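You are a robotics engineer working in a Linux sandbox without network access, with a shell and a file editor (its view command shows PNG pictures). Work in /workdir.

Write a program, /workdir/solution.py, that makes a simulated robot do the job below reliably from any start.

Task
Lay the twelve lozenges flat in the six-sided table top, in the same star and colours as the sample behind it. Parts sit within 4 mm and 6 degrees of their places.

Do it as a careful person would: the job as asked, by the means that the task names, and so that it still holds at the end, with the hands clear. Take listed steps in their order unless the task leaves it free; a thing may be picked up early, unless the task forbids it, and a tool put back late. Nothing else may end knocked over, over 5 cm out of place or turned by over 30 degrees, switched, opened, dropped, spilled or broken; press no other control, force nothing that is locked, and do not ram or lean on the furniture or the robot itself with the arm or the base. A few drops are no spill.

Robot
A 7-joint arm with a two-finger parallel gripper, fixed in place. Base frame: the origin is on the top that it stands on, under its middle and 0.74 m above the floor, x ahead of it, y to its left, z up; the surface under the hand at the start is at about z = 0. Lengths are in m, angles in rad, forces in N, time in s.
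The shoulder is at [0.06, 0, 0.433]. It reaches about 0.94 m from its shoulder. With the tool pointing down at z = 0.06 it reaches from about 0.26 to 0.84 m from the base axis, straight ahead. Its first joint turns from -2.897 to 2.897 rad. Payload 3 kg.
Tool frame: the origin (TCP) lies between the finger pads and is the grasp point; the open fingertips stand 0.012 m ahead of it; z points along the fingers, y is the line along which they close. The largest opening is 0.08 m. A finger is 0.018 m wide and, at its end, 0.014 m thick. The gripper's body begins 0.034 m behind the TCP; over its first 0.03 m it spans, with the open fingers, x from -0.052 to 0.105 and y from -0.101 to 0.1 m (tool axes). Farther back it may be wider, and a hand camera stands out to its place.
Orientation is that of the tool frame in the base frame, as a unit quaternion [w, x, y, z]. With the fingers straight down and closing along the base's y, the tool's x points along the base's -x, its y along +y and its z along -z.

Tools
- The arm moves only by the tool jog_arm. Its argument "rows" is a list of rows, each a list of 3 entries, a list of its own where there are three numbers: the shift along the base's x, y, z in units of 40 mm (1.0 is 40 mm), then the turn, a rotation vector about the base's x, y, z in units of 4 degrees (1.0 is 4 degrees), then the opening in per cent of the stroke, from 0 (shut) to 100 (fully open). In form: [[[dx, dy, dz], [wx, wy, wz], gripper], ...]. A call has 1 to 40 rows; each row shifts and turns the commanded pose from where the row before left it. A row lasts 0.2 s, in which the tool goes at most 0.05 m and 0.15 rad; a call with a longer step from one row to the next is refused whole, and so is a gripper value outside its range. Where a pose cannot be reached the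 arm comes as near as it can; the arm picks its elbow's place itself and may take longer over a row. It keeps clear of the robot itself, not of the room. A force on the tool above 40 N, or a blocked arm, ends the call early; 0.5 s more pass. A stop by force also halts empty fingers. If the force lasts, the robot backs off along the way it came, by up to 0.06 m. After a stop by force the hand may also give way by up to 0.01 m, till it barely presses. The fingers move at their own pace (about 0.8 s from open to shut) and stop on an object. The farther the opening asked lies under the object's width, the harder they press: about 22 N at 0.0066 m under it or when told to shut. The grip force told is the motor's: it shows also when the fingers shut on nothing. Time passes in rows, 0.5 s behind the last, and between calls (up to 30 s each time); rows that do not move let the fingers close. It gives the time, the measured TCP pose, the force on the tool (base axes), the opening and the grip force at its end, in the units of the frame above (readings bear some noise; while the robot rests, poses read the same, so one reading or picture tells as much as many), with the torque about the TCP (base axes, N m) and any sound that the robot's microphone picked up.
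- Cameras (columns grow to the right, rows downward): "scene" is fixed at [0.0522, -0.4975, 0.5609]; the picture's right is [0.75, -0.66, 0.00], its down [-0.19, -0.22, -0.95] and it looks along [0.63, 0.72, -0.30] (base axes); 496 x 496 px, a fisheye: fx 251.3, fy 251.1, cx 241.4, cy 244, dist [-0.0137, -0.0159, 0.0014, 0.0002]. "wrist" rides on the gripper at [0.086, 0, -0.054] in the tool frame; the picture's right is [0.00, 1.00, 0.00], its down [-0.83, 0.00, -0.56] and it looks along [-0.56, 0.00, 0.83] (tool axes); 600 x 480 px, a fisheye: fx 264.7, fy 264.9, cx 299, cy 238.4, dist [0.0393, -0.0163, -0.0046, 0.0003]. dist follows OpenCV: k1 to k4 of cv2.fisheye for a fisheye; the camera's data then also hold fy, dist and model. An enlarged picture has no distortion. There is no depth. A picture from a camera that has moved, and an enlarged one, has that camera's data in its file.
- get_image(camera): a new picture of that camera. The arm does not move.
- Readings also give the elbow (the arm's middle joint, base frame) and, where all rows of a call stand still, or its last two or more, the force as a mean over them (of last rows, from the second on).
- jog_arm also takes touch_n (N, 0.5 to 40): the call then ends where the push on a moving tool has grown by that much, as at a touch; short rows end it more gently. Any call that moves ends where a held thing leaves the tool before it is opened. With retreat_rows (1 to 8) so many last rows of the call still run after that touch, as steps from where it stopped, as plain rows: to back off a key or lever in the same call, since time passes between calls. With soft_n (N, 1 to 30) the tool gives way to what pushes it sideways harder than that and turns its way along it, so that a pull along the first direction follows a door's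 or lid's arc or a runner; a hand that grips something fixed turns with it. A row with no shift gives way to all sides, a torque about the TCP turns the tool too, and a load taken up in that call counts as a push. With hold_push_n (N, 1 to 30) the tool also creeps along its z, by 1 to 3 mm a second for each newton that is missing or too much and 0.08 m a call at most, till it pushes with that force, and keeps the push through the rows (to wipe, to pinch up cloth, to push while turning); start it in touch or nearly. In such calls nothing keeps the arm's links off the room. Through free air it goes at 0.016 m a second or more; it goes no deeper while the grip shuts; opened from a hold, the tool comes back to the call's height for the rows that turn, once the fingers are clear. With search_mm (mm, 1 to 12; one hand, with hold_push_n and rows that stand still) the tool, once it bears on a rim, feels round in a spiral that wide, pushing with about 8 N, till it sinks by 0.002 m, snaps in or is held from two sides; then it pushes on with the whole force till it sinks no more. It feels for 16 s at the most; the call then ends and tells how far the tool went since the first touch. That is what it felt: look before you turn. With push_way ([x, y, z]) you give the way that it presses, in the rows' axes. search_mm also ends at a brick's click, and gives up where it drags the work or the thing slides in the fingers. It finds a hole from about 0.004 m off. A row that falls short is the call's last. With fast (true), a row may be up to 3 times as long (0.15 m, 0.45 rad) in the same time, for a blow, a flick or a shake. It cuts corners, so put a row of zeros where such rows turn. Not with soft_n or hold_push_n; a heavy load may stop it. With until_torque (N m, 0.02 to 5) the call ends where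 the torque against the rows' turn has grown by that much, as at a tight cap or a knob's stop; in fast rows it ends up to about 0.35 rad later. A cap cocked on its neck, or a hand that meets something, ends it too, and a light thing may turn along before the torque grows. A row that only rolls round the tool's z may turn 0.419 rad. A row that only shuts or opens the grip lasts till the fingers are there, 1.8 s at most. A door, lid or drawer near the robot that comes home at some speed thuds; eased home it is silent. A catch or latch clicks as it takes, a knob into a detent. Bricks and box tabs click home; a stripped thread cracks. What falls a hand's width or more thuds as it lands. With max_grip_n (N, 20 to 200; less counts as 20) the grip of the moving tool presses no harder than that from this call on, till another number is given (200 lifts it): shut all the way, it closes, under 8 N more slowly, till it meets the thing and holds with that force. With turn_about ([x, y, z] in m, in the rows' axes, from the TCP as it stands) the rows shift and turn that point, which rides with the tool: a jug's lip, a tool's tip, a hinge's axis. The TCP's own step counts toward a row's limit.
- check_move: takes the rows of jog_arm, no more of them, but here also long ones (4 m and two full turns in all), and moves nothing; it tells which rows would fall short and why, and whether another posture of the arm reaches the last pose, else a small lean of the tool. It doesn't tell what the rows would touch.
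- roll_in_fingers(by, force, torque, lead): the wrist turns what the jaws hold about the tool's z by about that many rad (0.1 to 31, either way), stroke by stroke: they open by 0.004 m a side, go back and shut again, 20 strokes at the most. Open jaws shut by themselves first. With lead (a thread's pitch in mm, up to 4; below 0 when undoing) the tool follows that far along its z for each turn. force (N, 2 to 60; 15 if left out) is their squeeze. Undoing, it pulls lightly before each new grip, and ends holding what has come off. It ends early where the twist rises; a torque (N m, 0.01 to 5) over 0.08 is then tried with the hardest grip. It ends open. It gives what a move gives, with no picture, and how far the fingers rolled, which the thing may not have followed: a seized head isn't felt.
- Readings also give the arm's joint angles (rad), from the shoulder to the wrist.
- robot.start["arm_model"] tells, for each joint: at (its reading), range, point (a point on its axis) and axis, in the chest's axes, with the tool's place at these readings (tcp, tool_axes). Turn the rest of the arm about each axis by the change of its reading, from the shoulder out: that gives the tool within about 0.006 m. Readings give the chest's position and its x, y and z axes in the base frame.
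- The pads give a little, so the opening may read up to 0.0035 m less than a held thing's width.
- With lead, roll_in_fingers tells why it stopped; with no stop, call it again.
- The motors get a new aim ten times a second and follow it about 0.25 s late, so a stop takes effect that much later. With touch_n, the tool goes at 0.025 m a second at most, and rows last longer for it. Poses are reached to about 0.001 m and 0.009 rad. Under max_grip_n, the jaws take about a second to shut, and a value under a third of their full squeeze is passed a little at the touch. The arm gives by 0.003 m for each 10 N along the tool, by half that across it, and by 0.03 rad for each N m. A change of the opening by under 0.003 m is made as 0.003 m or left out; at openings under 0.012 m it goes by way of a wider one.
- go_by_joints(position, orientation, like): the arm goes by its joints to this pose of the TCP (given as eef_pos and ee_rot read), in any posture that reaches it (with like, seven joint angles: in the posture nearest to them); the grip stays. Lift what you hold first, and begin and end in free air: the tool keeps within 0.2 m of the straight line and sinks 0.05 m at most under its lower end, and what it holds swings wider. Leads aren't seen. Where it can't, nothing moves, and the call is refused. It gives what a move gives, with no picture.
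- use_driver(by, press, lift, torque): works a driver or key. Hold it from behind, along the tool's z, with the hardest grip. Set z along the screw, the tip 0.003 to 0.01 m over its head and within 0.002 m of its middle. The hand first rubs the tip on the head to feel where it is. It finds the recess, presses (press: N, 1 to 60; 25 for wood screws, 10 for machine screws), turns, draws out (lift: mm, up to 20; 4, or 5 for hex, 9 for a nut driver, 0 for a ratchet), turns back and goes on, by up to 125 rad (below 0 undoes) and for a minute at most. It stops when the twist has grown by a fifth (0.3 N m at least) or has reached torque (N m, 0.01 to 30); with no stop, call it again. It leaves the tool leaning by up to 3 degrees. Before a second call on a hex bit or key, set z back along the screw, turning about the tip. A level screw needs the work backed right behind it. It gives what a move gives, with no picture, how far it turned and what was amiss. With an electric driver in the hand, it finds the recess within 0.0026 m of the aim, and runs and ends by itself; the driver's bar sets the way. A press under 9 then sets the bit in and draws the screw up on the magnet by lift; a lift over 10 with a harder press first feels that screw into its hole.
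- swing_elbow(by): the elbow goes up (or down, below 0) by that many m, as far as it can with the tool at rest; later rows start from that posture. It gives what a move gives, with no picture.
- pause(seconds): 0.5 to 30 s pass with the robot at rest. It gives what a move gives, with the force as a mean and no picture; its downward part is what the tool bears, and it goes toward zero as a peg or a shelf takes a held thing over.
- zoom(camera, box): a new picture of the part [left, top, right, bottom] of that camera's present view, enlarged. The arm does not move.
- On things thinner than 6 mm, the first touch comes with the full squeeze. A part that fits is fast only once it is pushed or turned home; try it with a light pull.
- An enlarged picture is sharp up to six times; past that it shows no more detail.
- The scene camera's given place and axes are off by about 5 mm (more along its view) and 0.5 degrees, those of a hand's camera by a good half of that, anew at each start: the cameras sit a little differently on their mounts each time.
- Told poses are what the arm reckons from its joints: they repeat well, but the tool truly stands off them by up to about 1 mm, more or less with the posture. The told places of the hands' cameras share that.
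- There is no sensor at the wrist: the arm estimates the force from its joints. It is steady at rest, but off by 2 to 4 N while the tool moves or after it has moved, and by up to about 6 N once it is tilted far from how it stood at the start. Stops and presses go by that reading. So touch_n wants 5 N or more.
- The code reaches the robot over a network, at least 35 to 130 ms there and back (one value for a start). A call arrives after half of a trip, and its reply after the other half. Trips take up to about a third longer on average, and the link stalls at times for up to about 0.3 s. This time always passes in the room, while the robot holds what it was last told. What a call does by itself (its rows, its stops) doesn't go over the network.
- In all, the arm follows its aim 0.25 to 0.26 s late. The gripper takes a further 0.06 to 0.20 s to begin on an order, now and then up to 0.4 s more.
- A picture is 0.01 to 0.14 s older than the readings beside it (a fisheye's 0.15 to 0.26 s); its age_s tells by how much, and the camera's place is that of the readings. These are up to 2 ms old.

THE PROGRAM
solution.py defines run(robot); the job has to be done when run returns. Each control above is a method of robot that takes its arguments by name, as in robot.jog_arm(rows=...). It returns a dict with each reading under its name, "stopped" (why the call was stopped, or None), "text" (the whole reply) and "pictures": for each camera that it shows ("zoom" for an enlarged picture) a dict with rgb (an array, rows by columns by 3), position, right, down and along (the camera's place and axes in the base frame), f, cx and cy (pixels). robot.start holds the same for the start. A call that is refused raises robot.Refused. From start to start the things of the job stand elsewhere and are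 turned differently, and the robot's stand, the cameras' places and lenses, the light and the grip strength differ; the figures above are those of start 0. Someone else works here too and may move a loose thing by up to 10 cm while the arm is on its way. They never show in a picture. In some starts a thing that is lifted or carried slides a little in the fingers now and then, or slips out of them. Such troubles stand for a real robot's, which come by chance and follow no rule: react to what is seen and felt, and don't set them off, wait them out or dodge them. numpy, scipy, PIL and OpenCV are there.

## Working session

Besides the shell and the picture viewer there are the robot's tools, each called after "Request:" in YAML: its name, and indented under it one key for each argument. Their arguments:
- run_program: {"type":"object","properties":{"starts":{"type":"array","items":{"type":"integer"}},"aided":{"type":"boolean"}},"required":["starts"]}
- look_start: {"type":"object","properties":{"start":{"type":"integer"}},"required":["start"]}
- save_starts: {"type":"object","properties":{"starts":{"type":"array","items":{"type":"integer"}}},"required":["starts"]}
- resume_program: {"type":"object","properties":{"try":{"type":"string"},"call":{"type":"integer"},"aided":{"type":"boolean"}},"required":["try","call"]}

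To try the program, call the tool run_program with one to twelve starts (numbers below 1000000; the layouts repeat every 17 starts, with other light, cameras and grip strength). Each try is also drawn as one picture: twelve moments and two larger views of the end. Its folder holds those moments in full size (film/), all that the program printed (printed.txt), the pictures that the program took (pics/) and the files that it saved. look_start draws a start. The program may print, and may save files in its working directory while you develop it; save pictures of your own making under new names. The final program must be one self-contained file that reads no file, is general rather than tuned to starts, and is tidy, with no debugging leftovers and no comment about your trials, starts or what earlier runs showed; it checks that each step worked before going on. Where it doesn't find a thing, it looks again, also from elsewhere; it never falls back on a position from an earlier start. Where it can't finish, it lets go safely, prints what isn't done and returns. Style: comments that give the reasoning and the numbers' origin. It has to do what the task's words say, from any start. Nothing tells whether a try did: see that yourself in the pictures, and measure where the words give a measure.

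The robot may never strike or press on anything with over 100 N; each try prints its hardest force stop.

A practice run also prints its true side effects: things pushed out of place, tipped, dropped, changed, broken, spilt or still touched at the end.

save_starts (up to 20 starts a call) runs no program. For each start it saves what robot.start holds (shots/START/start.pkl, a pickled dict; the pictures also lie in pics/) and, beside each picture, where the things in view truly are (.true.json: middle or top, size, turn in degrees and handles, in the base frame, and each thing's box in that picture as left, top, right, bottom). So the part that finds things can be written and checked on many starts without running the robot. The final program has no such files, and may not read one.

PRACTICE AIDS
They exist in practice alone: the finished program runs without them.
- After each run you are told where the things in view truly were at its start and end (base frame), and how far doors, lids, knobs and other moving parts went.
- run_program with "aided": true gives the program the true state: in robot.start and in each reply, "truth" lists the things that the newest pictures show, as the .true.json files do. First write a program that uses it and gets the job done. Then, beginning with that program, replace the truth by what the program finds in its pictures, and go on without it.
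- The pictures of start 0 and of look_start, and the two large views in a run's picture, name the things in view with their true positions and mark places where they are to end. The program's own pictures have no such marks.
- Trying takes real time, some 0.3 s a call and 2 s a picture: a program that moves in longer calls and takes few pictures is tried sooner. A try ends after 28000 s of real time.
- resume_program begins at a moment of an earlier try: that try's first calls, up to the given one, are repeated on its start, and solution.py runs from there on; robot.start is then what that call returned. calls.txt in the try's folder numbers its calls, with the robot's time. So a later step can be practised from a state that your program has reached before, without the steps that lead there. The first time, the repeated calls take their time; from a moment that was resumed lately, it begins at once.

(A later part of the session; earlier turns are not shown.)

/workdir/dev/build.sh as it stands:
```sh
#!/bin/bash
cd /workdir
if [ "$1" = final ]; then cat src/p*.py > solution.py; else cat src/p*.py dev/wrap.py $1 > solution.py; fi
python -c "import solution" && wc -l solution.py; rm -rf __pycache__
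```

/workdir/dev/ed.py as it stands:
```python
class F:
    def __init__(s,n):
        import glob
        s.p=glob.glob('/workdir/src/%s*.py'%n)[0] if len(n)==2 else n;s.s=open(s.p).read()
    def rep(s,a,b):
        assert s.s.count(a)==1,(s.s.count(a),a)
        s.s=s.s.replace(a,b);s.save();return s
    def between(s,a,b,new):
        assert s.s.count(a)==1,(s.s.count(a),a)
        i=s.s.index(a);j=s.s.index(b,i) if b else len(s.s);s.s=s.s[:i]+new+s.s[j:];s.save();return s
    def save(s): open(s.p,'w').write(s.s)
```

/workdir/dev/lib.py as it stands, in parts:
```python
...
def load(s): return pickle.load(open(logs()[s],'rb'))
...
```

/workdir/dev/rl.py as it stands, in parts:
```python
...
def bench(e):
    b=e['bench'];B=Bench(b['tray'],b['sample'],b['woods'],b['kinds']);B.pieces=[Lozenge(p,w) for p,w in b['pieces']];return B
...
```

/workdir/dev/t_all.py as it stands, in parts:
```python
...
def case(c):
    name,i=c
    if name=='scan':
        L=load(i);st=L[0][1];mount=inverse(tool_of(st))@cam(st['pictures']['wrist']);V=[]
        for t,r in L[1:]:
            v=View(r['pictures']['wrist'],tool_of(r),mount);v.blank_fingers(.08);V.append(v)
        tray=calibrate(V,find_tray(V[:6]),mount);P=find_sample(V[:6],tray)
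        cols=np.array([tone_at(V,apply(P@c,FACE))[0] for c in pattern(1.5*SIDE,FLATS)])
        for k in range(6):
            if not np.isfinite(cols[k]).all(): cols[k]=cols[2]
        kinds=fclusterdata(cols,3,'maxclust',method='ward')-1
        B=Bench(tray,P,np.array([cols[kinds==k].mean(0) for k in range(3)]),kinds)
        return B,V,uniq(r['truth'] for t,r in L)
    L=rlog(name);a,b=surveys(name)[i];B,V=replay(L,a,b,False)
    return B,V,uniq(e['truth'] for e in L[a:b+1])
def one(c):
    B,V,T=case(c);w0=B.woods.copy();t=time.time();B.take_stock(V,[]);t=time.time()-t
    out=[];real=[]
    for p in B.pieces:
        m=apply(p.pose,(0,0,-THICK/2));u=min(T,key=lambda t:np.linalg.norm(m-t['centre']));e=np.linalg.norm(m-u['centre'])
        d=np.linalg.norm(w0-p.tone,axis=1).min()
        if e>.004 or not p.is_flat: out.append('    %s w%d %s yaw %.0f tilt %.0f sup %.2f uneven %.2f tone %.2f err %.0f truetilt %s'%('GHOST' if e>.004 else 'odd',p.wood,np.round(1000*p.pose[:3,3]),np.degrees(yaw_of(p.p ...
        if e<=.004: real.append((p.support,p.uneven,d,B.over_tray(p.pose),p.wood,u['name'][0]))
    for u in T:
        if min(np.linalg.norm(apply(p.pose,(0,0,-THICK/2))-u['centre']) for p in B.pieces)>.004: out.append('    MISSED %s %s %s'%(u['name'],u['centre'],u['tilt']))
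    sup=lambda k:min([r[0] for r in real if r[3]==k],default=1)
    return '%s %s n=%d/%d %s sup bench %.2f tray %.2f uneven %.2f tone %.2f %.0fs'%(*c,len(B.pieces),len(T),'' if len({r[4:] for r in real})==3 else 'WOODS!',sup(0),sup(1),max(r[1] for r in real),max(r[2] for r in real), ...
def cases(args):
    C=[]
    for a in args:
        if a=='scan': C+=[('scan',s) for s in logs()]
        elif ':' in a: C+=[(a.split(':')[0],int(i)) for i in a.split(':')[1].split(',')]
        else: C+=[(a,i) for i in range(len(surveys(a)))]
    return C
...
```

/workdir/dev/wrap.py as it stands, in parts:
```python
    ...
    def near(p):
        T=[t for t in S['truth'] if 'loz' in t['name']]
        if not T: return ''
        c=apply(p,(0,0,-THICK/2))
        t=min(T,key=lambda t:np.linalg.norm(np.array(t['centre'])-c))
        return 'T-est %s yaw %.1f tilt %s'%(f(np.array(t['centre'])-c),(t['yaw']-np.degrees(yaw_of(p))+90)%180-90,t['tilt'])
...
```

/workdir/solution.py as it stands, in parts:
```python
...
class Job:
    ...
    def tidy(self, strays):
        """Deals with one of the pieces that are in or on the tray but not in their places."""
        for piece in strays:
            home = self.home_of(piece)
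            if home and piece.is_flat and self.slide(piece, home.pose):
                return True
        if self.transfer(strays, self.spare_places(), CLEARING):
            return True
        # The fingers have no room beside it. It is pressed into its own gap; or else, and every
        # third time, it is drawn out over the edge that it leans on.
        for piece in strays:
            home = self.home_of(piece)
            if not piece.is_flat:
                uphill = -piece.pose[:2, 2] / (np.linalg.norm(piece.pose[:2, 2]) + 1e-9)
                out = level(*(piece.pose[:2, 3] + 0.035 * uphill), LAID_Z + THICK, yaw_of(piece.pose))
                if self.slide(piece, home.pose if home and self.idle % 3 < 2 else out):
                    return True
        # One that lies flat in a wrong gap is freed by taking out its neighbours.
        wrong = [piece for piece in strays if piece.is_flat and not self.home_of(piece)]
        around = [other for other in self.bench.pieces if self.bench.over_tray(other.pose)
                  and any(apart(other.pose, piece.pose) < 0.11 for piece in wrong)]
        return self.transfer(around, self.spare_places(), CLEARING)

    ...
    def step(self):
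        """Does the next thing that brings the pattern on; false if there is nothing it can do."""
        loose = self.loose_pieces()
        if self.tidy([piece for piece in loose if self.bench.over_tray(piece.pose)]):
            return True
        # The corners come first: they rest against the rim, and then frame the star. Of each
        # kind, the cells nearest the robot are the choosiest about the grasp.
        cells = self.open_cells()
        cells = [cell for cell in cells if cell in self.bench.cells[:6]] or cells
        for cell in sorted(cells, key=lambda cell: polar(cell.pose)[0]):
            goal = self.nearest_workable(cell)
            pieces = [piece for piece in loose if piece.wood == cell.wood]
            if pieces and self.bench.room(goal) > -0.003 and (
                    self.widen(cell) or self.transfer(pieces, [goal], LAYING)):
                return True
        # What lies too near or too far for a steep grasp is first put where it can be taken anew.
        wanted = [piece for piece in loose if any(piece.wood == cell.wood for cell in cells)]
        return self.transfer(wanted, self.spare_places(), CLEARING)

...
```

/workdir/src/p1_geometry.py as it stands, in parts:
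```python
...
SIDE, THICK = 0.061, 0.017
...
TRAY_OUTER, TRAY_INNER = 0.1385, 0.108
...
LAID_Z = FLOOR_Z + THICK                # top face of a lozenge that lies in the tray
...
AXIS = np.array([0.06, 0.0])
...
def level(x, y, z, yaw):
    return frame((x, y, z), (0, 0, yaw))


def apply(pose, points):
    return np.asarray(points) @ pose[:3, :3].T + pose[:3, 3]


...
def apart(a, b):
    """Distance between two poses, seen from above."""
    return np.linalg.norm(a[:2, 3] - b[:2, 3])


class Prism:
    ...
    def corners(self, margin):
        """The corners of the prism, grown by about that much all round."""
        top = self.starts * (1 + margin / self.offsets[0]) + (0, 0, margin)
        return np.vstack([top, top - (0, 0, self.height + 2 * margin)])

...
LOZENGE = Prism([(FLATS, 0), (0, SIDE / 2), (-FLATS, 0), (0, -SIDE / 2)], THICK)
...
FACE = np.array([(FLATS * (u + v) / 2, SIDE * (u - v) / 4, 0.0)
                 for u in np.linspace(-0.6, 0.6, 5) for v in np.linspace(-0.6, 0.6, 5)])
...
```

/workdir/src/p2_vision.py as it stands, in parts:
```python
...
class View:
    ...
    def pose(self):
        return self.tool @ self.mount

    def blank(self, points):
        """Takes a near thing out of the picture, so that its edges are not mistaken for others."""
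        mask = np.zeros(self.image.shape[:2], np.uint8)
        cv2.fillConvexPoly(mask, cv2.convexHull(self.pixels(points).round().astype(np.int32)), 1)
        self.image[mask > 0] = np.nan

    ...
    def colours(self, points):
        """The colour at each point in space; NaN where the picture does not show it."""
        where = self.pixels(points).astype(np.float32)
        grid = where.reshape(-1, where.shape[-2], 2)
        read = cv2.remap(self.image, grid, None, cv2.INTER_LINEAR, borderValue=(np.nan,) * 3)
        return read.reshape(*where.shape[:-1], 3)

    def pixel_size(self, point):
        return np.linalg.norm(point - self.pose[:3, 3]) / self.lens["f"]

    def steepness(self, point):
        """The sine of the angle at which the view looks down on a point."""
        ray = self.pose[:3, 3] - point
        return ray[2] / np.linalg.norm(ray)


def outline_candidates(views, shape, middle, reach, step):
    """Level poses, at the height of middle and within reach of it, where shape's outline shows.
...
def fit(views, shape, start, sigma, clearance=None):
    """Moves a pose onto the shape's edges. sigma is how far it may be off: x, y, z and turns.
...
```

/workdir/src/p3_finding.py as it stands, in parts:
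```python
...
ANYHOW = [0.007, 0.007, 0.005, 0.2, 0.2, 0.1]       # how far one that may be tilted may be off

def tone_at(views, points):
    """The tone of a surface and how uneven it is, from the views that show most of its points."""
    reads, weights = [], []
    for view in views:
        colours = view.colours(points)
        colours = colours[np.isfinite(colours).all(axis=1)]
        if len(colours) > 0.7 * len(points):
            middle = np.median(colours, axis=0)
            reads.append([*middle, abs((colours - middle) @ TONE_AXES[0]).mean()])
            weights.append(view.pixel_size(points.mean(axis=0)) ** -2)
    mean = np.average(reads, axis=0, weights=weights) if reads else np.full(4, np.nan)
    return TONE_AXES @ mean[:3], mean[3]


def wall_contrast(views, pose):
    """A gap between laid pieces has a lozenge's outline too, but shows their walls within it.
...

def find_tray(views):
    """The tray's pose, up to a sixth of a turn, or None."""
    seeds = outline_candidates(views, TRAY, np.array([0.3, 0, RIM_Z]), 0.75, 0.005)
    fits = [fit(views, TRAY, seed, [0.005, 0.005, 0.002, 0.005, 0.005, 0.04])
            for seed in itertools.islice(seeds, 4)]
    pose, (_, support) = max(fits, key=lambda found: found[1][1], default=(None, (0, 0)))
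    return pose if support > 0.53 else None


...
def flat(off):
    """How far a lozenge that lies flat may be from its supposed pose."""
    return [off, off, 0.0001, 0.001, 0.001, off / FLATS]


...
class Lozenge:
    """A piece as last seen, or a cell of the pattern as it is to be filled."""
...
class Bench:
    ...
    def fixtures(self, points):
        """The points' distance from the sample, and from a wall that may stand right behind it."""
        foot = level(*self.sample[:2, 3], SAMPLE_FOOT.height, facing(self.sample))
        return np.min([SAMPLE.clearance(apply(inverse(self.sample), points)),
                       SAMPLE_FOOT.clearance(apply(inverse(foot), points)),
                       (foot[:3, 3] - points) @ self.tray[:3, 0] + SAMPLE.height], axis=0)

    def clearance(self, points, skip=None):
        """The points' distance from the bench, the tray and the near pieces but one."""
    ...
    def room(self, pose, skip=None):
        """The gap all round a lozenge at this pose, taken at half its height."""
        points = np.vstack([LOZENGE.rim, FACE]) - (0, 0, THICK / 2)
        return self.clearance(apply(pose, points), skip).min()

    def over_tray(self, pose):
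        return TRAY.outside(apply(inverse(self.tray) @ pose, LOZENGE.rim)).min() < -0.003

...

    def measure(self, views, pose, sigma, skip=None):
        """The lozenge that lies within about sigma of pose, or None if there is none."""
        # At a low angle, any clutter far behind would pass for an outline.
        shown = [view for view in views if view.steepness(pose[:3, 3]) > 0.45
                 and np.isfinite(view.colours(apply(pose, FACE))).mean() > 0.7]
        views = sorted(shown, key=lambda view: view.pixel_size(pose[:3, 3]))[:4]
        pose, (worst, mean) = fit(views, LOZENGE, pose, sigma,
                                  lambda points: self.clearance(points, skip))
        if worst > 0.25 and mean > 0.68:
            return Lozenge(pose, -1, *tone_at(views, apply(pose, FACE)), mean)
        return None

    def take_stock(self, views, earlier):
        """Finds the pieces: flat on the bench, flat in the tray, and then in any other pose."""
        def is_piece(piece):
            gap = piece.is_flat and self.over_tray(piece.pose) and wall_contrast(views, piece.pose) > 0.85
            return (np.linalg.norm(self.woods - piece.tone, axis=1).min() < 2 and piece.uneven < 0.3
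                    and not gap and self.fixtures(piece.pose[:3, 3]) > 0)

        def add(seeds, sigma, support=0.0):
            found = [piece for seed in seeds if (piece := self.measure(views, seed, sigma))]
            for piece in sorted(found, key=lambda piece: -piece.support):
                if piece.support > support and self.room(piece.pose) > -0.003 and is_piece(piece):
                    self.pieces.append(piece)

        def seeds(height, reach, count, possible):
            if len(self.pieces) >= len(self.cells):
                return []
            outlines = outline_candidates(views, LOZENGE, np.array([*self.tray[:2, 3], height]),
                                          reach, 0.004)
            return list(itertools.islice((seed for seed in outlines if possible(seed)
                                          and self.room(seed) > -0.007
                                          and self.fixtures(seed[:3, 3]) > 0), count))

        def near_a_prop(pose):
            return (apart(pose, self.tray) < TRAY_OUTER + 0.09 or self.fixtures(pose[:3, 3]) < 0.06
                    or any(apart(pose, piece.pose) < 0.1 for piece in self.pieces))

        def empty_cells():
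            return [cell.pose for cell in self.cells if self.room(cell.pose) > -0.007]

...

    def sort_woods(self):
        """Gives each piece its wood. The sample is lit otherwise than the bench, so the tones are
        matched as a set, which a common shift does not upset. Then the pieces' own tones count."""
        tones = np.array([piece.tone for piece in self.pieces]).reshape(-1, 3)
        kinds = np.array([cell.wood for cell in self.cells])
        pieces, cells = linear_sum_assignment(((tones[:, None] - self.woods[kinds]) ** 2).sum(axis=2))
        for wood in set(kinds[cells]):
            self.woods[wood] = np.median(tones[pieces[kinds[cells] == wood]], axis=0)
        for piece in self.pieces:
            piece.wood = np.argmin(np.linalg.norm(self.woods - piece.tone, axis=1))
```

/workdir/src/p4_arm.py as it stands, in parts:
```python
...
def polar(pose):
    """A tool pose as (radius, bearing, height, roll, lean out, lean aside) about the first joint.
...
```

```bash
cd /workdir/dev && sed -i "s/v=View(r\['pictures'\]\['wrist'\],tool_of(r),mount)/v=View(r['pictures']['wrist'],cam(r['pictures']['wrist'])@inverse(mount),mount)/" t_all.py && export OMP_NUM_THREADS=1 OPENBLAS_NUM_THREADS=1; time python t_all.py scan 013_start0:0,1,2,3,4,8 013_start14 013_start2 013_start6 012_start3
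```

```text
scan 10 n=12/12  sup bench 0.79 tray 1.00 uneven 0.12 tone 1.07 10s
scan 11 n=12/12  sup bench 0.91 tray 1.00 uneven 0.17 tone 1.01 10s
scan 17 n=12/12  sup bench 0.92 tray 1.00 uneven 0.08 tone 0.93 11s
scan 18 n=12/12  sup bench 1.00 tray 1.00 uneven 0.19 tone 0.93 11s
scan 19 n=12/12  sup bench 0.85 tray 1.00 uneven 0.17 tone 1.99 10s
scan 20 n=12/12  sup bench 0.94 tray 1.00 uneven 0.19 tone 1.07 10s
scan 21 n=12/12  sup bench 0.89 tray 1.00 uneven 0.14 tone 0.78 10s
scan 22 n=12/12  sup bench 0.86 tray 1.00 uneven 0.09 tone 0.59 10s
    GHOST w2 [172. 351.  17.] yaw 83 tilt 0 sup 0.93 uneven 0.06 tone 0.33 err 4 truetilt 0
    GHOST w1 [ 566. -385.   17.] yaw 95 tilt 0 sup 0.72 uneven 0.08 tone 0.43 err 6 truetilt 0
    MISSED walnut lozenge [0.569, -0.39, 0.009] 0
    MISSED cherry lozenge [0.172, 0.355, 0.009] 0
scan 23 n=12/12  sup bench 0.93 tray 1.00 uneven 0.17 tone 1.43 10s
scan 7 n=12/12  sup bench 1.00 tray 1.00 uneven 0.10 tone 0.84 10s
scan 8 n=12/12  sup bench 1.00 tray 1.00 uneven 0.14 tone 1.10 10s
scan 9 n=12/12  sup bench 1.00 tray 1.00 uneven 0.21 tone 1.11 11s
scan 12 n=12/12  sup bench 0.98 tray 1.00 uneven 0.12 tone 0.91 10s
scan 13 n=12/12  sup bench 1.00 tray 1.00 uneven 0.09 tone 0.82 10s
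scan 14 n=13/12  sup bench 0.94 tray 1.00 uneven 0.09 tone 0.80 10s
    GHOST w0 [-330.  653.   17.] yaw 11 tilt 0 sup 0.75 uneven 0.09 tone 1.37 err 369 truetilt 0
scan 15 n=12/12  sup bench 0.88 tray 1.00 uneven 0.18 tone 1.19 10s
scan 16 n=12/12  sup bench 1.00 tray 1.00 uneven 0.14 tone 0.92 10s
013_start0 0 n=12/12  sup bench 1.00 tray 1.00 uneven 0.11 tone 1.18 9s
013_start0 1 n=14/12  sup bench 0.93 tray 0.90 uneven 0.11 tone 1.05 9s
    GHOST w0 [1005.  407.   17.] yaw 135 tilt 0 sup 0.85 uneven 0.15 tone 1.29 err 355 truetilt 0
    GHOST w0 [859. 546.  17.] yaw 129 tilt 0 sup 0.74 uneven 0.14 tone 1.36 err 365 truetilt 0
013_start0 2 n=14/12  sup bench 1.00 tray 0.90 uneven 0.11 tone 0.75 9s
    GHOST w2 [759. 209.  17.] yaw 114 tilt 0 sup 0.89 uneven 0.13 tone 0.43 err 4 truetilt 0
    GHOST w0 [1031.  388.   17.] yaw 118 tilt 0 sup 0.80 uneven 0.11 tone 1.42 err 330 truetilt 0
    GHOST w0 [902. 517.  17.] yaw 136 tilt 0 sup 0.75 uneven 0.11 tone 1.33 err 342 truetilt 0
    MISSED cherry lozenge [0.755, 0.208, 0.009] 0
013_start0 3 n=14/12  sup bench 1.00 tray 0.88 uneven 0.11 tone 0.79 10s
    GHOST w0 [873. 539.  17.] yaw 104 tilt 0 sup 0.85 uneven 0.14 tone 1.35 err 546 truetilt 0
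    GHOST w0 [1046.  365.   17.] yaw 178 tilt 0 sup 0.80 uneven 0.13 tone 1.44 err 617 truetilt 0
013_start0 4 n=14/12  sup bench 1.00 tray 0.83 uneven 0.14 tone 0.80 9s
    GHOST w0 [963. 428.  17.] yaw 100 tilt 0 sup 0.95 uneven 0.22 tone 1.34 err 641 truetilt 0
    GHOST w0 [1056.  340.   17.] yaw 125 tilt 0 sup 0.85 uneven 0.07 tone 1.51 err 662 truetilt 0
    GHOST w1 [855. 545.  17.] yaw 135 tilt 0 sup 0.74 uneven 0.13 tone 1.35 err 661 truetilt 0
    MISSED walnut lozenge [0.478, -0.061, 0.032] 37
013_start0 8 n=14/12  sup bench 1.00 tray 0.82 uneven 0.16 tone 0.89 9s
    GHOST w0 [994. 405.  17.] yaw 135 tilt 0 sup 0.85 uneven 0.12 tone 1.39 err 650 truetilt 0
    GHOST w0 [915. 486.  17.] yaw 133 tilt 0 sup 0.80 uneven 0.12 tone 1.36 err 650 truetilt 0
    GHOST w0 [848. 544.  17.] yaw 105 tilt 0 sup 0.80 uneven 0.21 tone 1.38 err 656 truetilt 0
    MISSED walnut lozenge [0.478, -0.061, 0.032] 37
013_start14 0 n=12/12  sup bench 1.00 tray 1.00 uneven 0.09 tone 0.65 9s
013_start14 1 n=12/12  sup bench 0.99 tray 1.00 uneven 0.08 tone 0.76 9s
    GHOST w0 [-176.  820.   17.] yaw 45 tilt 0 sup 0.77 uneven 0.13 tone 1.33 err 384 truetilt 0
    MISSED maple lozenge [0.312, 0.297, 0.017] 0
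013_start14 2 n=12/12  sup bench 0.88 tray 0.89 uneven 0.10 tone 0.93 9s
    GHOST w1 [-269.  723.   17.] yaw 43 tilt 0 sup 0.85 uneven 0.12 tone 1.35 err 367 truetilt 0
    GHOST w1 [-193.  796.   17.] yaw 45 tilt 0 sup 0.77 uneven 0.12 tone 1.22 err 372 truetilt 0
    MISSED cherry lozenge [0.294, 0.189, 0.027] 154
    MISSED walnut lozenge [0.247, 0.178, 0.017] 0
013_start14 3 n=12/12  sup bench 1.00 tray 1.00 uneven 0.09 tone 0.97 19s
    GHOST w1 [-176.  817.   17.] yaw 40 tilt 0 sup 0.72 uneven 0.11 tone 1.35 err 381 truetilt 0
    GHOST w1 [-140.  842.   31.] yaw 45 tilt 25 sup 1.00 uneven 0.08 tone 1.24 err 385 truetilt 0
    MISSED cherry lozenge [0.519, -0.026, 0.009] 180
    MISSED walnut lozenge [0.522, -0.023, 0.026] 0
013_start2 0 n=12/12  sup bench 0.99 tray 1.00 uneven 0.16 tone 1.03 10s
    GHOST w2 [386. 676.  17.] yaw 4 tilt 0 sup 1.00 uneven 0.12 tone 0.72 err 4 truetilt 0
    MISSED cherry lozenge [0.387, 0.672, 0.009] 0
013_start2 1 n=11/12  sup bench 0.94 tray 0.93 uneven 0.19 tone 0.94 37s
    GHOST w2 [386. 659.  27.] yaw 6 tilt 2 sup 1.00 uneven 0.12 tone 0.69 err 16 truetilt 0
    MISSED maple lozenge [0.452, -0.016, 0.026] 0
    MISSED cherry lozenge [0.455, -0.012, 0.009] 0
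013_start2 2 n=12/12  sup bench 1.00 tray 0.94 uneven 0.17 tone 0.95 9s
013_start2 3 n=13/12  sup bench 1.00 tray 0.93 uneven 0.16 tone 1.01 9s
    GHOST w0 [166. 891.  17.] yaw 158 tilt 0 sup 0.75 uneven 0.24 tone 1.86 err 579 truetilt 0
013_start6 0 n=12/12  sup bench 0.94 tray 1.00 uneven 0.18 tone 1.33 9s
013_start6 1 n=12/12  sup bench 0.99 tray 0.93 uneven 0.18 tone 0.81 9s
013_start6 2 n=13/12  sup bench 0.99 tray 0.96 uneven 0.18 tone 0.87 9s
    GHOST w0 [584. 696.  17.] yaw 13 tilt 0 sup 0.73 uneven 0.23 tone 1.90 err 315 truetilt 0
013_start6 3 n=12/12  sup bench 1.00 tray 0.96 uneven 0.16 tone 0.85 9s
012_start3 0 n=12/12  sup bench 0.83 tray 0.92 uneven 0.09 tone 0.90 9s
012_start3 1 n=12/12  sup bench 1.00 tray 0.92 uneven 0.11 tone 0.91 9s
real	5m14.315s
user	10m0.848s
sys	0m2.458s
```

```bash
cd /workdir/dev && cat > t_feat.py <<'EOF'
from t_all import *
def feats(V,p):
    m=p.pose[:3,3]
    shown=[v for v in V if v.steepness(m)>.45 and np.isfinite(v.colours(apply(p.pose,FACE))).mean()>.7]
    vs=sorted(shown,key=lambda v:v.pixel_size(m))[:4]
    o=[1000*vs[0].pixel_size(m),len(vs)]
    R=[]
    for v in vs:
        face=np.nanmedian(v.colours(apply(p.pose,FACE)),axis=0)
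        ring=v.colours(apply(p.pose,LOZENGE.rim*1.9-(0,0,THICK/2)));med=np.nanmedian(ring,axis=0)
        wide=v.colours(apply(p.pose,FACE*1.35))
        R.append([np.nanmedian(np.linalg.norm(ring-med,axis=1)),np.linalg.norm(face-med),np.nanpercentile(np.linalg.norm(ring-face,axis=1),20),np.nanpercentile(np.linalg.norm(wide-face,axis=1),85)])
    w=[v.pixel_size(m)**-2 for v in vs]
    return o+np.average(R,axis=0,weights=w).tolist()
def one(c):
    B,V,T=case(c);out=[]
    S=[s for s in outline_candidates(V,LOZENGE,np.array([*B.tray[:2,3],THICK]),.66,.004) if not B.over_tray(s) and B.fixtures(s[:3,3])>0][:60]
    F=sorted([p for s in S if (p:=B.measure(V,s,flat(.003)))],key=lambda p:-p.support)
    for p in F:
        if B.room(p.pose)>-.003:
            B.pieces.append(p)
            m=apply(p.pose,(0,0,-THICK/2));e=min(np.linalg.norm(m-t['centre']) for t in T)
            out.append([e<.012,*polar(p.pose)[:2],p.support,p.uneven,np.linalg.norm(B.woods-p.tone,axis=1).min()]+feats(V,p))
    return [(c,o) for o in out]
if __name__=='__main__':
    with Pool(2) as P: R=sum(P.map(one,cases(sys.argv[1:]),1),[])
    pickle.dump(R,open('/tmp/v/feat.pkl','wb'))
    A=np.array([o for c,o in R],float);np.set_printoptions(precision=2,suppress=True,linewidth=200)
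    print('r az sup uneven tone px nviews ringdev contrast c20 wide')
    for k in (1,0): print(k,(A[:,0]==k).sum());print(np.percentile(A[A[:,0]==k,1:],[0,2,10,50,90,98,100],axis=0))
EOF
export OMP_NUM_THREADS=1 OPENBLAS_NUM_THREADS=1; time python t_feat.py scan 013_start0:0,1,2,3,4,8 013_start14 013_start2 013_start6 012_start3
```

```text
r az sup uneven tone px nviews ringdev contrast c20 wide
1 284
[[ 0.14 -1.67  0.72  0.02  0.04  0.8   1.    0.1   1.03  0.94  0.08]
 [ 0.19 -1.35  0.87  0.03  0.06  0.82  2.    0.1   1.2   1.1   0.08]
 [ 0.29 -1.02  0.94  0.03  0.14  0.95  3.    0.12  1.45  1.34  0.11]
 [ 0.45  0.31  1.    0.07  0.51  1.45  4.    0.16  2.09  1.97  0.23]
 [ 0.62  1.35  1.    0.12  0.96  1.91  4.    0.28  3.59  3.53  0.41]
 [ 0.75  1.67  1.    0.18  1.19  2.46  4.    0.39  3.69  3.64  0.64]
 [ 0.81  2.    1.    0.21  1.99  2.7   4.    0.53  3.91  3.85  0.97]]
0 67
[[ 0.35 -0.31  0.68  0.07  0.33  0.93  1.    0.32  0.27  0.16  0.46]
 [ 0.51  0.18  0.69  0.09  0.69  1.58  1.    0.49  0.37  0.21  0.53]
 [ 0.76  0.31  0.7   0.11  1.33  2.56  1.    0.61  0.58  0.27  0.64]
 [ 0.91  0.88  0.75  0.24  2.6   3.11  1.    0.95  1.13  0.48  1.  ]
 [ 1.01  1.93  0.85  0.44  3.8   3.46  3.    1.15  1.72  1.07  1.37]
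 [ 1.05  2.22  0.93  0.84  4.06  3.49  4.    1.24  2.14  1.3   2.02]
 [ 1.05  2.6   0.95  2.21  4.23  3.5   4.    1.29  2.45  1.98  2.65]]
real	5m10.113s
user	9m26.574s
sys	0m1.994s
```

```bash
cd /workdir/dev && python - <<'EOF'
import pickle,numpy as np
np.set_printoptions(precision=2,suppress=True,linewidth=200)
R=pickle.load(open('/tmp/v/feat.pkl','rb'));A=np.array([o for c,o in R],float)
for nm,f in (('c/r',A[:,9]/A[:,8]),('c20/r',A[:,10]/A[:,8]),('c20/(r+w)',A[:,10]/(A[:,8]+A[:,11]))):
    print(nm,'real',np.sort(f[A[:,0]==1])[:8],'ghost',np.sort(f[A[:,0]==0])[-8:])
f=A[:,9]/A[:,8]
for i in np.argsort(-f*(A[:,0]==0))[:6]: print(R[i][0],A[i])
for i in np.argsort(f+100*(A[:,0]==0))[:6]: print(R[i][0],A[i])
EOF
```

```text
c/r real [3.14 3.75 3.97 4.44 4.45 4.52 4.66 4.76] ghost [2.07 2.09 2.09 2.28 2.32 2.62 3.24 6.91]
c20/r real [2.68 3.07 3.62 3.73 3.86 3.91 4.08 4.29] ghost [1.27 1.28 1.43 1.7  1.78 1.84 1.91 6.1 ]
c20/(r+w) real [1.71 2.06 2.06 2.13 2.28 2.3  2.33 2.35] ghost [0.48 0.52 0.53 0.53 0.61 0.66 0.75 0.78]
('scan', 22) [0.   0.81 0.6  0.7  2.21 0.33 2.62 2.   0.32 2.24 1.98 2.65]
('scan', 14) [0.   0.8  1.68 0.7  0.29 3.87 2.88 1.   0.76 2.45 0.97 1.35]
('013_start0', 8) [0.   0.96 0.6  0.8  0.21 1.38 2.96 2.   0.74 1.94 0.48 1.38]
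('013_start14', 1) [0.   0.81 1.92 0.73 0.28 1.35 3.1  2.   0.8  1.86 1.15 1.39]
('013_start0', 2) [0.   0.99 0.55 0.75 0.11 1.33 3.06 3.   0.76 1.73 0.52 0.64]
('013_start14', 1) [0.   0.35 2.6  0.8  0.53 1.4  2.02 1.   0.69 1.45 1.23 1.34]
('scan', 15) [ 1.    0.34 -0.56  1.    0.06  1.08  0.8   4.    0.53  1.66  1.42  0.3 ]
('scan', 7) [ 1.    0.38 -0.72  1.    0.06  0.84  0.89  4.    0.41  1.54  1.26  0.14]
('scan', 9) [ 1.    0.41 -0.79  1.    0.08  0.36  0.9   4.    0.43  1.7   1.55  0.24]
('scan', 9) [1.   0.25 0.9  1.   0.08 0.2  1.33 4.   0.32 1.44 1.21 0.2 ]
('scan', 22) [ 1.    0.4  -0.77  1.    0.05  0.59  0.86  4.    0.41  1.84  1.68  0.18]
('scan', 22) [1.   0.25 0.9  1.   0.05 0.04 1.31 4.   0.32 1.45 1.25 0.21]
```

```bash
cd /workdir/dev && python - <<'EOF'
import pickle,numpy as np
np.set_printoptions(precision=2,suppress=True,linewidth=200)
R=pickle.load(open('/tmp/v/feat.pkl','rb'));A=np.array([o for c,o in R],float)
f=A[:,9]/(A[:,8]+A[:,11])
print('real',np.sort(f[A[:,0]==1])[:8],'ghost',np.sort(f[A[:,0]==0])[-8:])
from ed import F
p=F('p3')
p.rep('''def find_tray(views):''','''def stands_out(views, pose):
    """How far a face's colour is from that of the bench round it, against how much both vary.

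    A lozenge gives 2 and more; clutter that happens to have its outline gives about 1 or less.
    """
    ratios = []
    for view in views:
        face = view.colours(apply(pose, 1.35 * FACE))
        around = view.colours(apply(pose, 1.9 * LOZENGE.rim - (0, 0, THICK / 2)))
        if np.isfinite(around).any():
            middles = [np.nanmedian(colours, axis=0) for colours in (face, around)]
            spread = sum(np.nanpercentile(np.linalg.norm(colours - middle, axis=1), share)
                         for colours, middle, share in zip((face, around), middles, (85, 50)))
            ratios.append(np.linalg.norm(middles[0] - middles[1]) / spread)
    return np.median(ratios or 0)


def find_tray(views):''')
p.between('''    def measure(self''','''    def sort_woods''','''    def measure(self, views, pose, sigma, skip=None):
        """The lozenge that lies within about sigma of pose, or None if there is none."""
        views = best_views(views, pose)
        pose, (worst, mean) = fit(views, LOZENGE, pose, sigma,
                                  lambda points: self.clearance(points, skip))
        if worst > 0.25 and mean > 0.68:
            return Lozenge(pose, -1, *tone_at(views, apply(pose, FACE)), mean)
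        return None

    def is_piece(self, views, piece):
        """Whether what has a lozenge's outline is of one of the woods and has room where it is."""
        pose = piece.pose
        if not (np.linalg.norm(self.woods - piece.tone, axis=1).min() < 2.5 and piece.uneven < 0.3
                and self.room(pose) > -0.003 and self.fixtures(pose[:3, 3]) > 0
                and self.clearance(apply(pose, FACE - (0, 0, THICK))).min() > -0.005):
            return False
        if self.over_tray(pose):
            return not piece.is_flat or wall_contrast(views, pose) < 0.85
        return stands_out(best_views(views, pose), pose) > 1.4

    def take_stock(self, views, earlier):
        """Finds the pieces: flat on the bench, flat in the tray, and then in any other pose."""
        def add(seeds, sigma, support=0.0):
            found = [piece for seed in seeds if (piece := self.measure(views, seed, sigma))]
            for piece in sorted(found, key=lambda piece: -piece.support):
                if piece.support > support and self.is_piece(views, piece):
                    self.pieces.append(piece)

        def seeds(height, reach, count, possible):
            if len(self.pieces) >= len(self.cells):
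                return []
            outlines = outline_candidates(views, LOZENGE, np.array([*self.tray[:2, 3], height]),
                                          reach, 0.004)
            return list(itertools.islice((seed for seed in outlines if possible(seed)
                                          and self.room(seed) > -0.007
                                          and self.fixtures(seed[:3, 3]) > 0), count))

        def is_new(pose):
            return not any(apart(pose, piece.pose) < 0.025 and piece.pose[2, 3] > pose[2, 3] - 0.012
                           and abs(pose[:3, 0] @ piece.pose[:3, 1]) < 0.3 for piece in self.pieces)

        def empty_cells():
            return [cell.pose for cell in self.cells if self.room(cell.pose) > -0.007]

        add(seeds(THICK, 0.66, 30, lambda pose: not self.over_tray(pose)), flat(0.003))
        add(empty_cells(), flat(0.0015), 0.85)
        add(empty_cells() + seeds(LAID_Z, TRAY_INNER, 20, self.over_tray), flat(0.003))
        for height in (0.026, 0.034, 0.042):
            add(seeds(height, 0.66, 30, is_new), ANYHOW, 0.8)
        # A fallen piece may hide others. What cannot be made out under it has not moved.
        for fallen in [piece for piece in self.pieces if not piece.is_flat]:
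            for view in views:
                view.blank(apply(fallen.pose, LOZENGE.corners(0.002)))
            add(empty_cells(), flat(0.002))
            self.pieces += [piece for piece in earlier if piece.is_flat and self.room(piece.pose) > -0.003
                            and apart(piece.pose, fallen.pose) < 0.08]
        self.sort_woods()

''')
p.rep('''def tone_at(views, points):''','''def best_views(views, pose):
    """The four nearest views of a lozenge's face. At a low angle any clutter would pass for one."""
    shown = [view for view in views if view.steepness(pose[:3, 3]) > 0.45
             and np.isfinite(view.colours(apply(pose, FACE))).mean() > 0.7]
    return sorted(shown, key=lambda view: view.pixel_size(pose[:3, 3]))[:4]


def tone_at(views, points):''')
F('p5').rep('''        if self.tidy([piece for piece in loose if self.bench.over_tray(piece.pose)]):''','''        if self.tidy([piece for piece in loose
                      if self.bench.over_tray(piece.pose) or not piece.is_flat]):''')
F('p5').rep('''"""Deals with one of the pieces that are in or on the tray but not in their places."""''','''"""Deals with one of the pieces that lie askew, or in the tray but not in their places."""''')
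F('/workdir/dev/t_all.py').rep("if e>.004 or not","if e>.007 or not").rep("'GHOST' if e>.004","'GHOST' if e>.007").rep("if e<=.004","if e<=.007").rep("B.pieces)>.004","B.pieces)>.007")
EOF
export OMP_NUM_THREADS=1 OPENBLAS_NUM_THREADS=1; time python t_all.py scan:19,22,14,15,10 013_start0:1,2,3,4,5,8 013_start14 013_start2:1,3 013_start6:2 2>&1 | tail -60
```

```text
real [2.   2.16 2.21 2.36 2.56 2.71 2.71 2.74] ghost [0.84 0.85 0.91 0.91 1.07 1.09 1.16 1.24]
scan 19 n=12/12  sup bench 0.85 tray 1.00 uneven 0.17 tone 1.99 10s
scan 22 n=12/12  sup bench 0.72 tray 1.00 uneven 0.09 tone 0.59 10s
scan 14 n=12/12  sup bench 0.94 tray 1.00 uneven 0.09 tone 0.80 10s
scan 15 n=12/12  sup bench 0.88 tray 1.00 uneven 0.18 tone 1.19 11s
scan 10 n=12/12  sup bench 0.79 tray 1.00 uneven 0.12 tone 1.07 10s
013_start0 1 n=12/12  sup bench 0.93 tray 0.90 uneven 0.11 tone 1.05 9s
013_start0 2 n=12/12  sup bench 0.89 tray 0.90 uneven 0.13 tone 0.75 9s
013_start0 3 n=12/12  sup bench 1.00 tray 0.88 uneven 0.11 tone 0.79 9s
013_start0 4 n=14/12  sup bench 1.00 tray 0.83 uneven 0.14 tone 0.80 19s
    GHOST w0 [851. 526.  34.] yaw 136 tilt 22 sup 1.00 uneven 0.14 tone 1.31 err 640 truetilt 0
    GHOST w0 [944. 433.  36.] yaw 139 tilt 24 sup 1.00 uneven 0.09 tone 1.30 err 627 truetilt 0
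    odd w1 [479. -66.  39.] yaw 15 tilt 37 sup 0.99 uneven 0.13 tone 0.63 err 1 truetilt 37
013_start0 5 n=12/12  sup bench 1.00 tray 0.82 uneven 0.15 tone 0.89 10s
    GHOST w0 [949. 450.  17.] yaw 136 tilt 0 sup 0.75 uneven 0.14 tone 1.36 err 647 truetilt 0
    MISSED walnut lozenge [0.478, -0.061, 0.032] 37
013_start0 8 n=14/12  sup bench 1.00 tray 0.82 uneven 0.16 tone 0.89 19s
    GHOST w0 [1009.  367.   35.] yaw 130 tilt 21 sup 1.00 uneven 0.09 tone 1.24 err 634 truetilt 0
    GHOST w0 [1065.  312.   36.] yaw 104 tilt 26 sup 1.00 uneven 0.11 tone 1.52 err 652 truetilt 0
    odd w1 [479. -66.  39.] yaw 15 tilt 37 sup 0.99 uneven 0.13 tone 0.61 err 1 truetilt 37
013_start14 0 n=12/12  sup bench 1.00 tray 1.00 uneven 0.09 tone 0.65 10s
013_start14 1 n=12/12  sup bench 0.99 tray 1.00 uneven 0.08 tone 0.76 10s
013_start14 2 n=12/12  sup bench 0.88 tray 0.89 uneven 0.10 tone 0.97 20s
    odd w2 [297. 187.  34.] yaw 105 tilt 26 sup 1.00 uneven 0.10 tone 0.97 err 1 truetilt 154
    GHOST w0 [-334.  647.   35.] yaw 46 tilt 26 sup 1.00 uneven 0.13 tone 1.06 err 377 truetilt 0
    MISSED walnut lozenge [0.247, 0.178, 0.017] 0
013_start14 3 n=12/12  sup bench 0.99 tray 1.00 uneven 0.09 tone 0.97 20s
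    GHOST w0 [-173.  808.   31.] yaw 45 tilt 24 sup 1.00 uneven 0.10 tone 1.14 err 369 truetilt 0
    odd w1 [522. -23.  35.] yaw -1 tilt 0 sup 0.99 uneven 0.07 tone 0.50 err 0 truetilt 0
    MISSED cherry lozenge [0.519, -0.026, 0.009] 180
013_start2 1 n=12/12  sup bench 0.94 tray 0.93 uneven 0.19 tone 0.94 39s
    odd w0 [452. -16.  34.] yaw 59 tilt 1 sup 1.00 uneven 0.09 tone 0.85 err 1 truetilt 0
    GHOST w2 [385. 656.  30.] yaw 5 tilt 2 sup 0.98 uneven 0.11 tone 0.66 err 21 truetilt 0
    MISSED cherry lozenge [0.455, -0.012, 0.009] 0
013_start2 3 n=12/12  sup bench 1.00 tray 0.93 uneven 0.16 tone 1.01 9s
013_start6 2 n=12/12  sup bench 0.99 tray 0.96 uneven 0.18 tone 0.87 10s
real	2m59.785s
user	5m42.265s
sys	0m1.323s
```

```bash
cd /workdir/dev && python - <<'EOF'
from ed import F
p=F('p3')
p.between('''        def seeds(height''','''        # A fallen piece may''','''        def seeds(height, reach, count, possible):
            if len(self.pieces) >= len(self.cells):
                return []
            middle = np.array([*self.tray[:2, 3], height])
            outlines = outline_candidates(views, LOZENGE, middle, reach, 0.004)
            return list(itertools.islice((seed for seed in outlines if possible(seed)
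                                          and self.room(seed) > -0.007
                                          and self.fixtures(seed[:3, 3]) > 0), count))

        def on_bench(pose):
            return not self.over_tray(pose) and apart(pose, level(*AXIS, 0, 0)) < 0.87

        def raised(pose):
            """Height and tilt can be told only from near. Known outlines are not tried again."""
            return apart(pose, level(*AXIS, 0, 0)) < 0.68 and not any(
                apart(pose, piece.pose) < 0.025 and piece.pose[2, 3] > pose[2, 3] - 0.012
                and abs(pose[:3, 0] @ piece.pose[:3, 1]) < 0.3 for piece in self.pieces)

        def empty_cells():
            return [cell.pose for cell in self.cells if self.room(cell.pose) > -0.007]

        add(seeds(THICK, 0.66, 30, on_bench), flat(0.003))
        add(empty_cells(), flat(0.0015), 0.85)
        add(empty_cells() + seeds(LAID_Z, TRAY_INNER, 20, self.over_tray), flat(0.003))
        for height in (0.026, 0.034, 0.042):
            add(seeds(height, 0.6, 25, raised), ANYHOW, 0.8)
''')
EOF
export OMP_NUM_THREADS=1 OPENBLAS_NUM_THREADS=1; time python t_all.py 013_start0:4,5,6,7,8 013_start14:2,3 013_start2:1 2>&1 | tail -60; cd ..; dev/build.sh
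```

```text
013_start0 4 n=12/12  sup bench 1.00 tray 0.83 uneven 0.14 tone 0.80 20s
    odd w1 [479. -66.  39.] yaw 15 tilt 37 sup 0.99 uneven 0.13 tone 0.63 err 1 truetilt 37
013_start0 5 n=12/12  sup bench 1.00 tray 0.82 uneven 0.15 tone 0.89 20s
    odd w1 [479. -66.  39.] yaw 15 tilt 36 sup 0.96 uneven 0.13 tone 0.64 err 0 truetilt 37
013_start0 6 n=12/12  sup bench 1.00 tray 0.84 uneven 0.18 tone 0.90 18s
    odd w1 [480. -66.  40.] yaw 15 tilt 37 sup 0.98 uneven 0.14 tone 0.59 err 1 truetilt 37
013_start0 7 n=12/12  sup bench 1.00 tray 0.83 uneven 0.15 tone 0.93 19s
    odd w1 [479. -66.  39.] yaw 15 tilt 37 sup 0.96 uneven 0.12 tone 0.70 err 1 truetilt 37
013_start0 8 n=12/12  sup bench 1.00 tray 0.82 uneven 0.16 tone 0.89 19s
    odd w1 [479. -66.  39.] yaw 15 tilt 37 sup 0.99 uneven 0.13 tone 0.61 err 1 truetilt 37
013_start14 2 n=11/12  sup bench 0.88 tray 0.89 uneven 0.10 tone 0.97 38s
    odd w2 [297. 187.  34.] yaw 105 tilt 26 sup 1.00 uneven 0.10 tone 0.97 err 1 truetilt 154
    MISSED walnut lozenge [0.247, 0.178, 0.017] 0
013_start14 3 n=11/12  sup bench 0.99 tray 1.00 uneven 0.09 tone 0.97 37s
    odd w1 [522. -23.  35.] yaw -1 tilt 0 sup 0.99 uneven 0.07 tone 0.50 err 0 truetilt 0
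    MISSED cherry lozenge [0.519, -0.026, 0.009] 180
013_start2 1 n=11/12  sup bench 0.94 tray 0.93 uneven 0.19 tone 0.94 37s
    odd w0 [452. -16.  34.] yaw 59 tilt 1 sup 1.00 uneven 0.09 tone 0.85 err 1 truetilt 0
    MISSED cherry lozenge [0.455, -0.012, 0.009] 0
1493 solution.py
real	2m21.426s
user	4m4.972s
sys	0m0.749s
```

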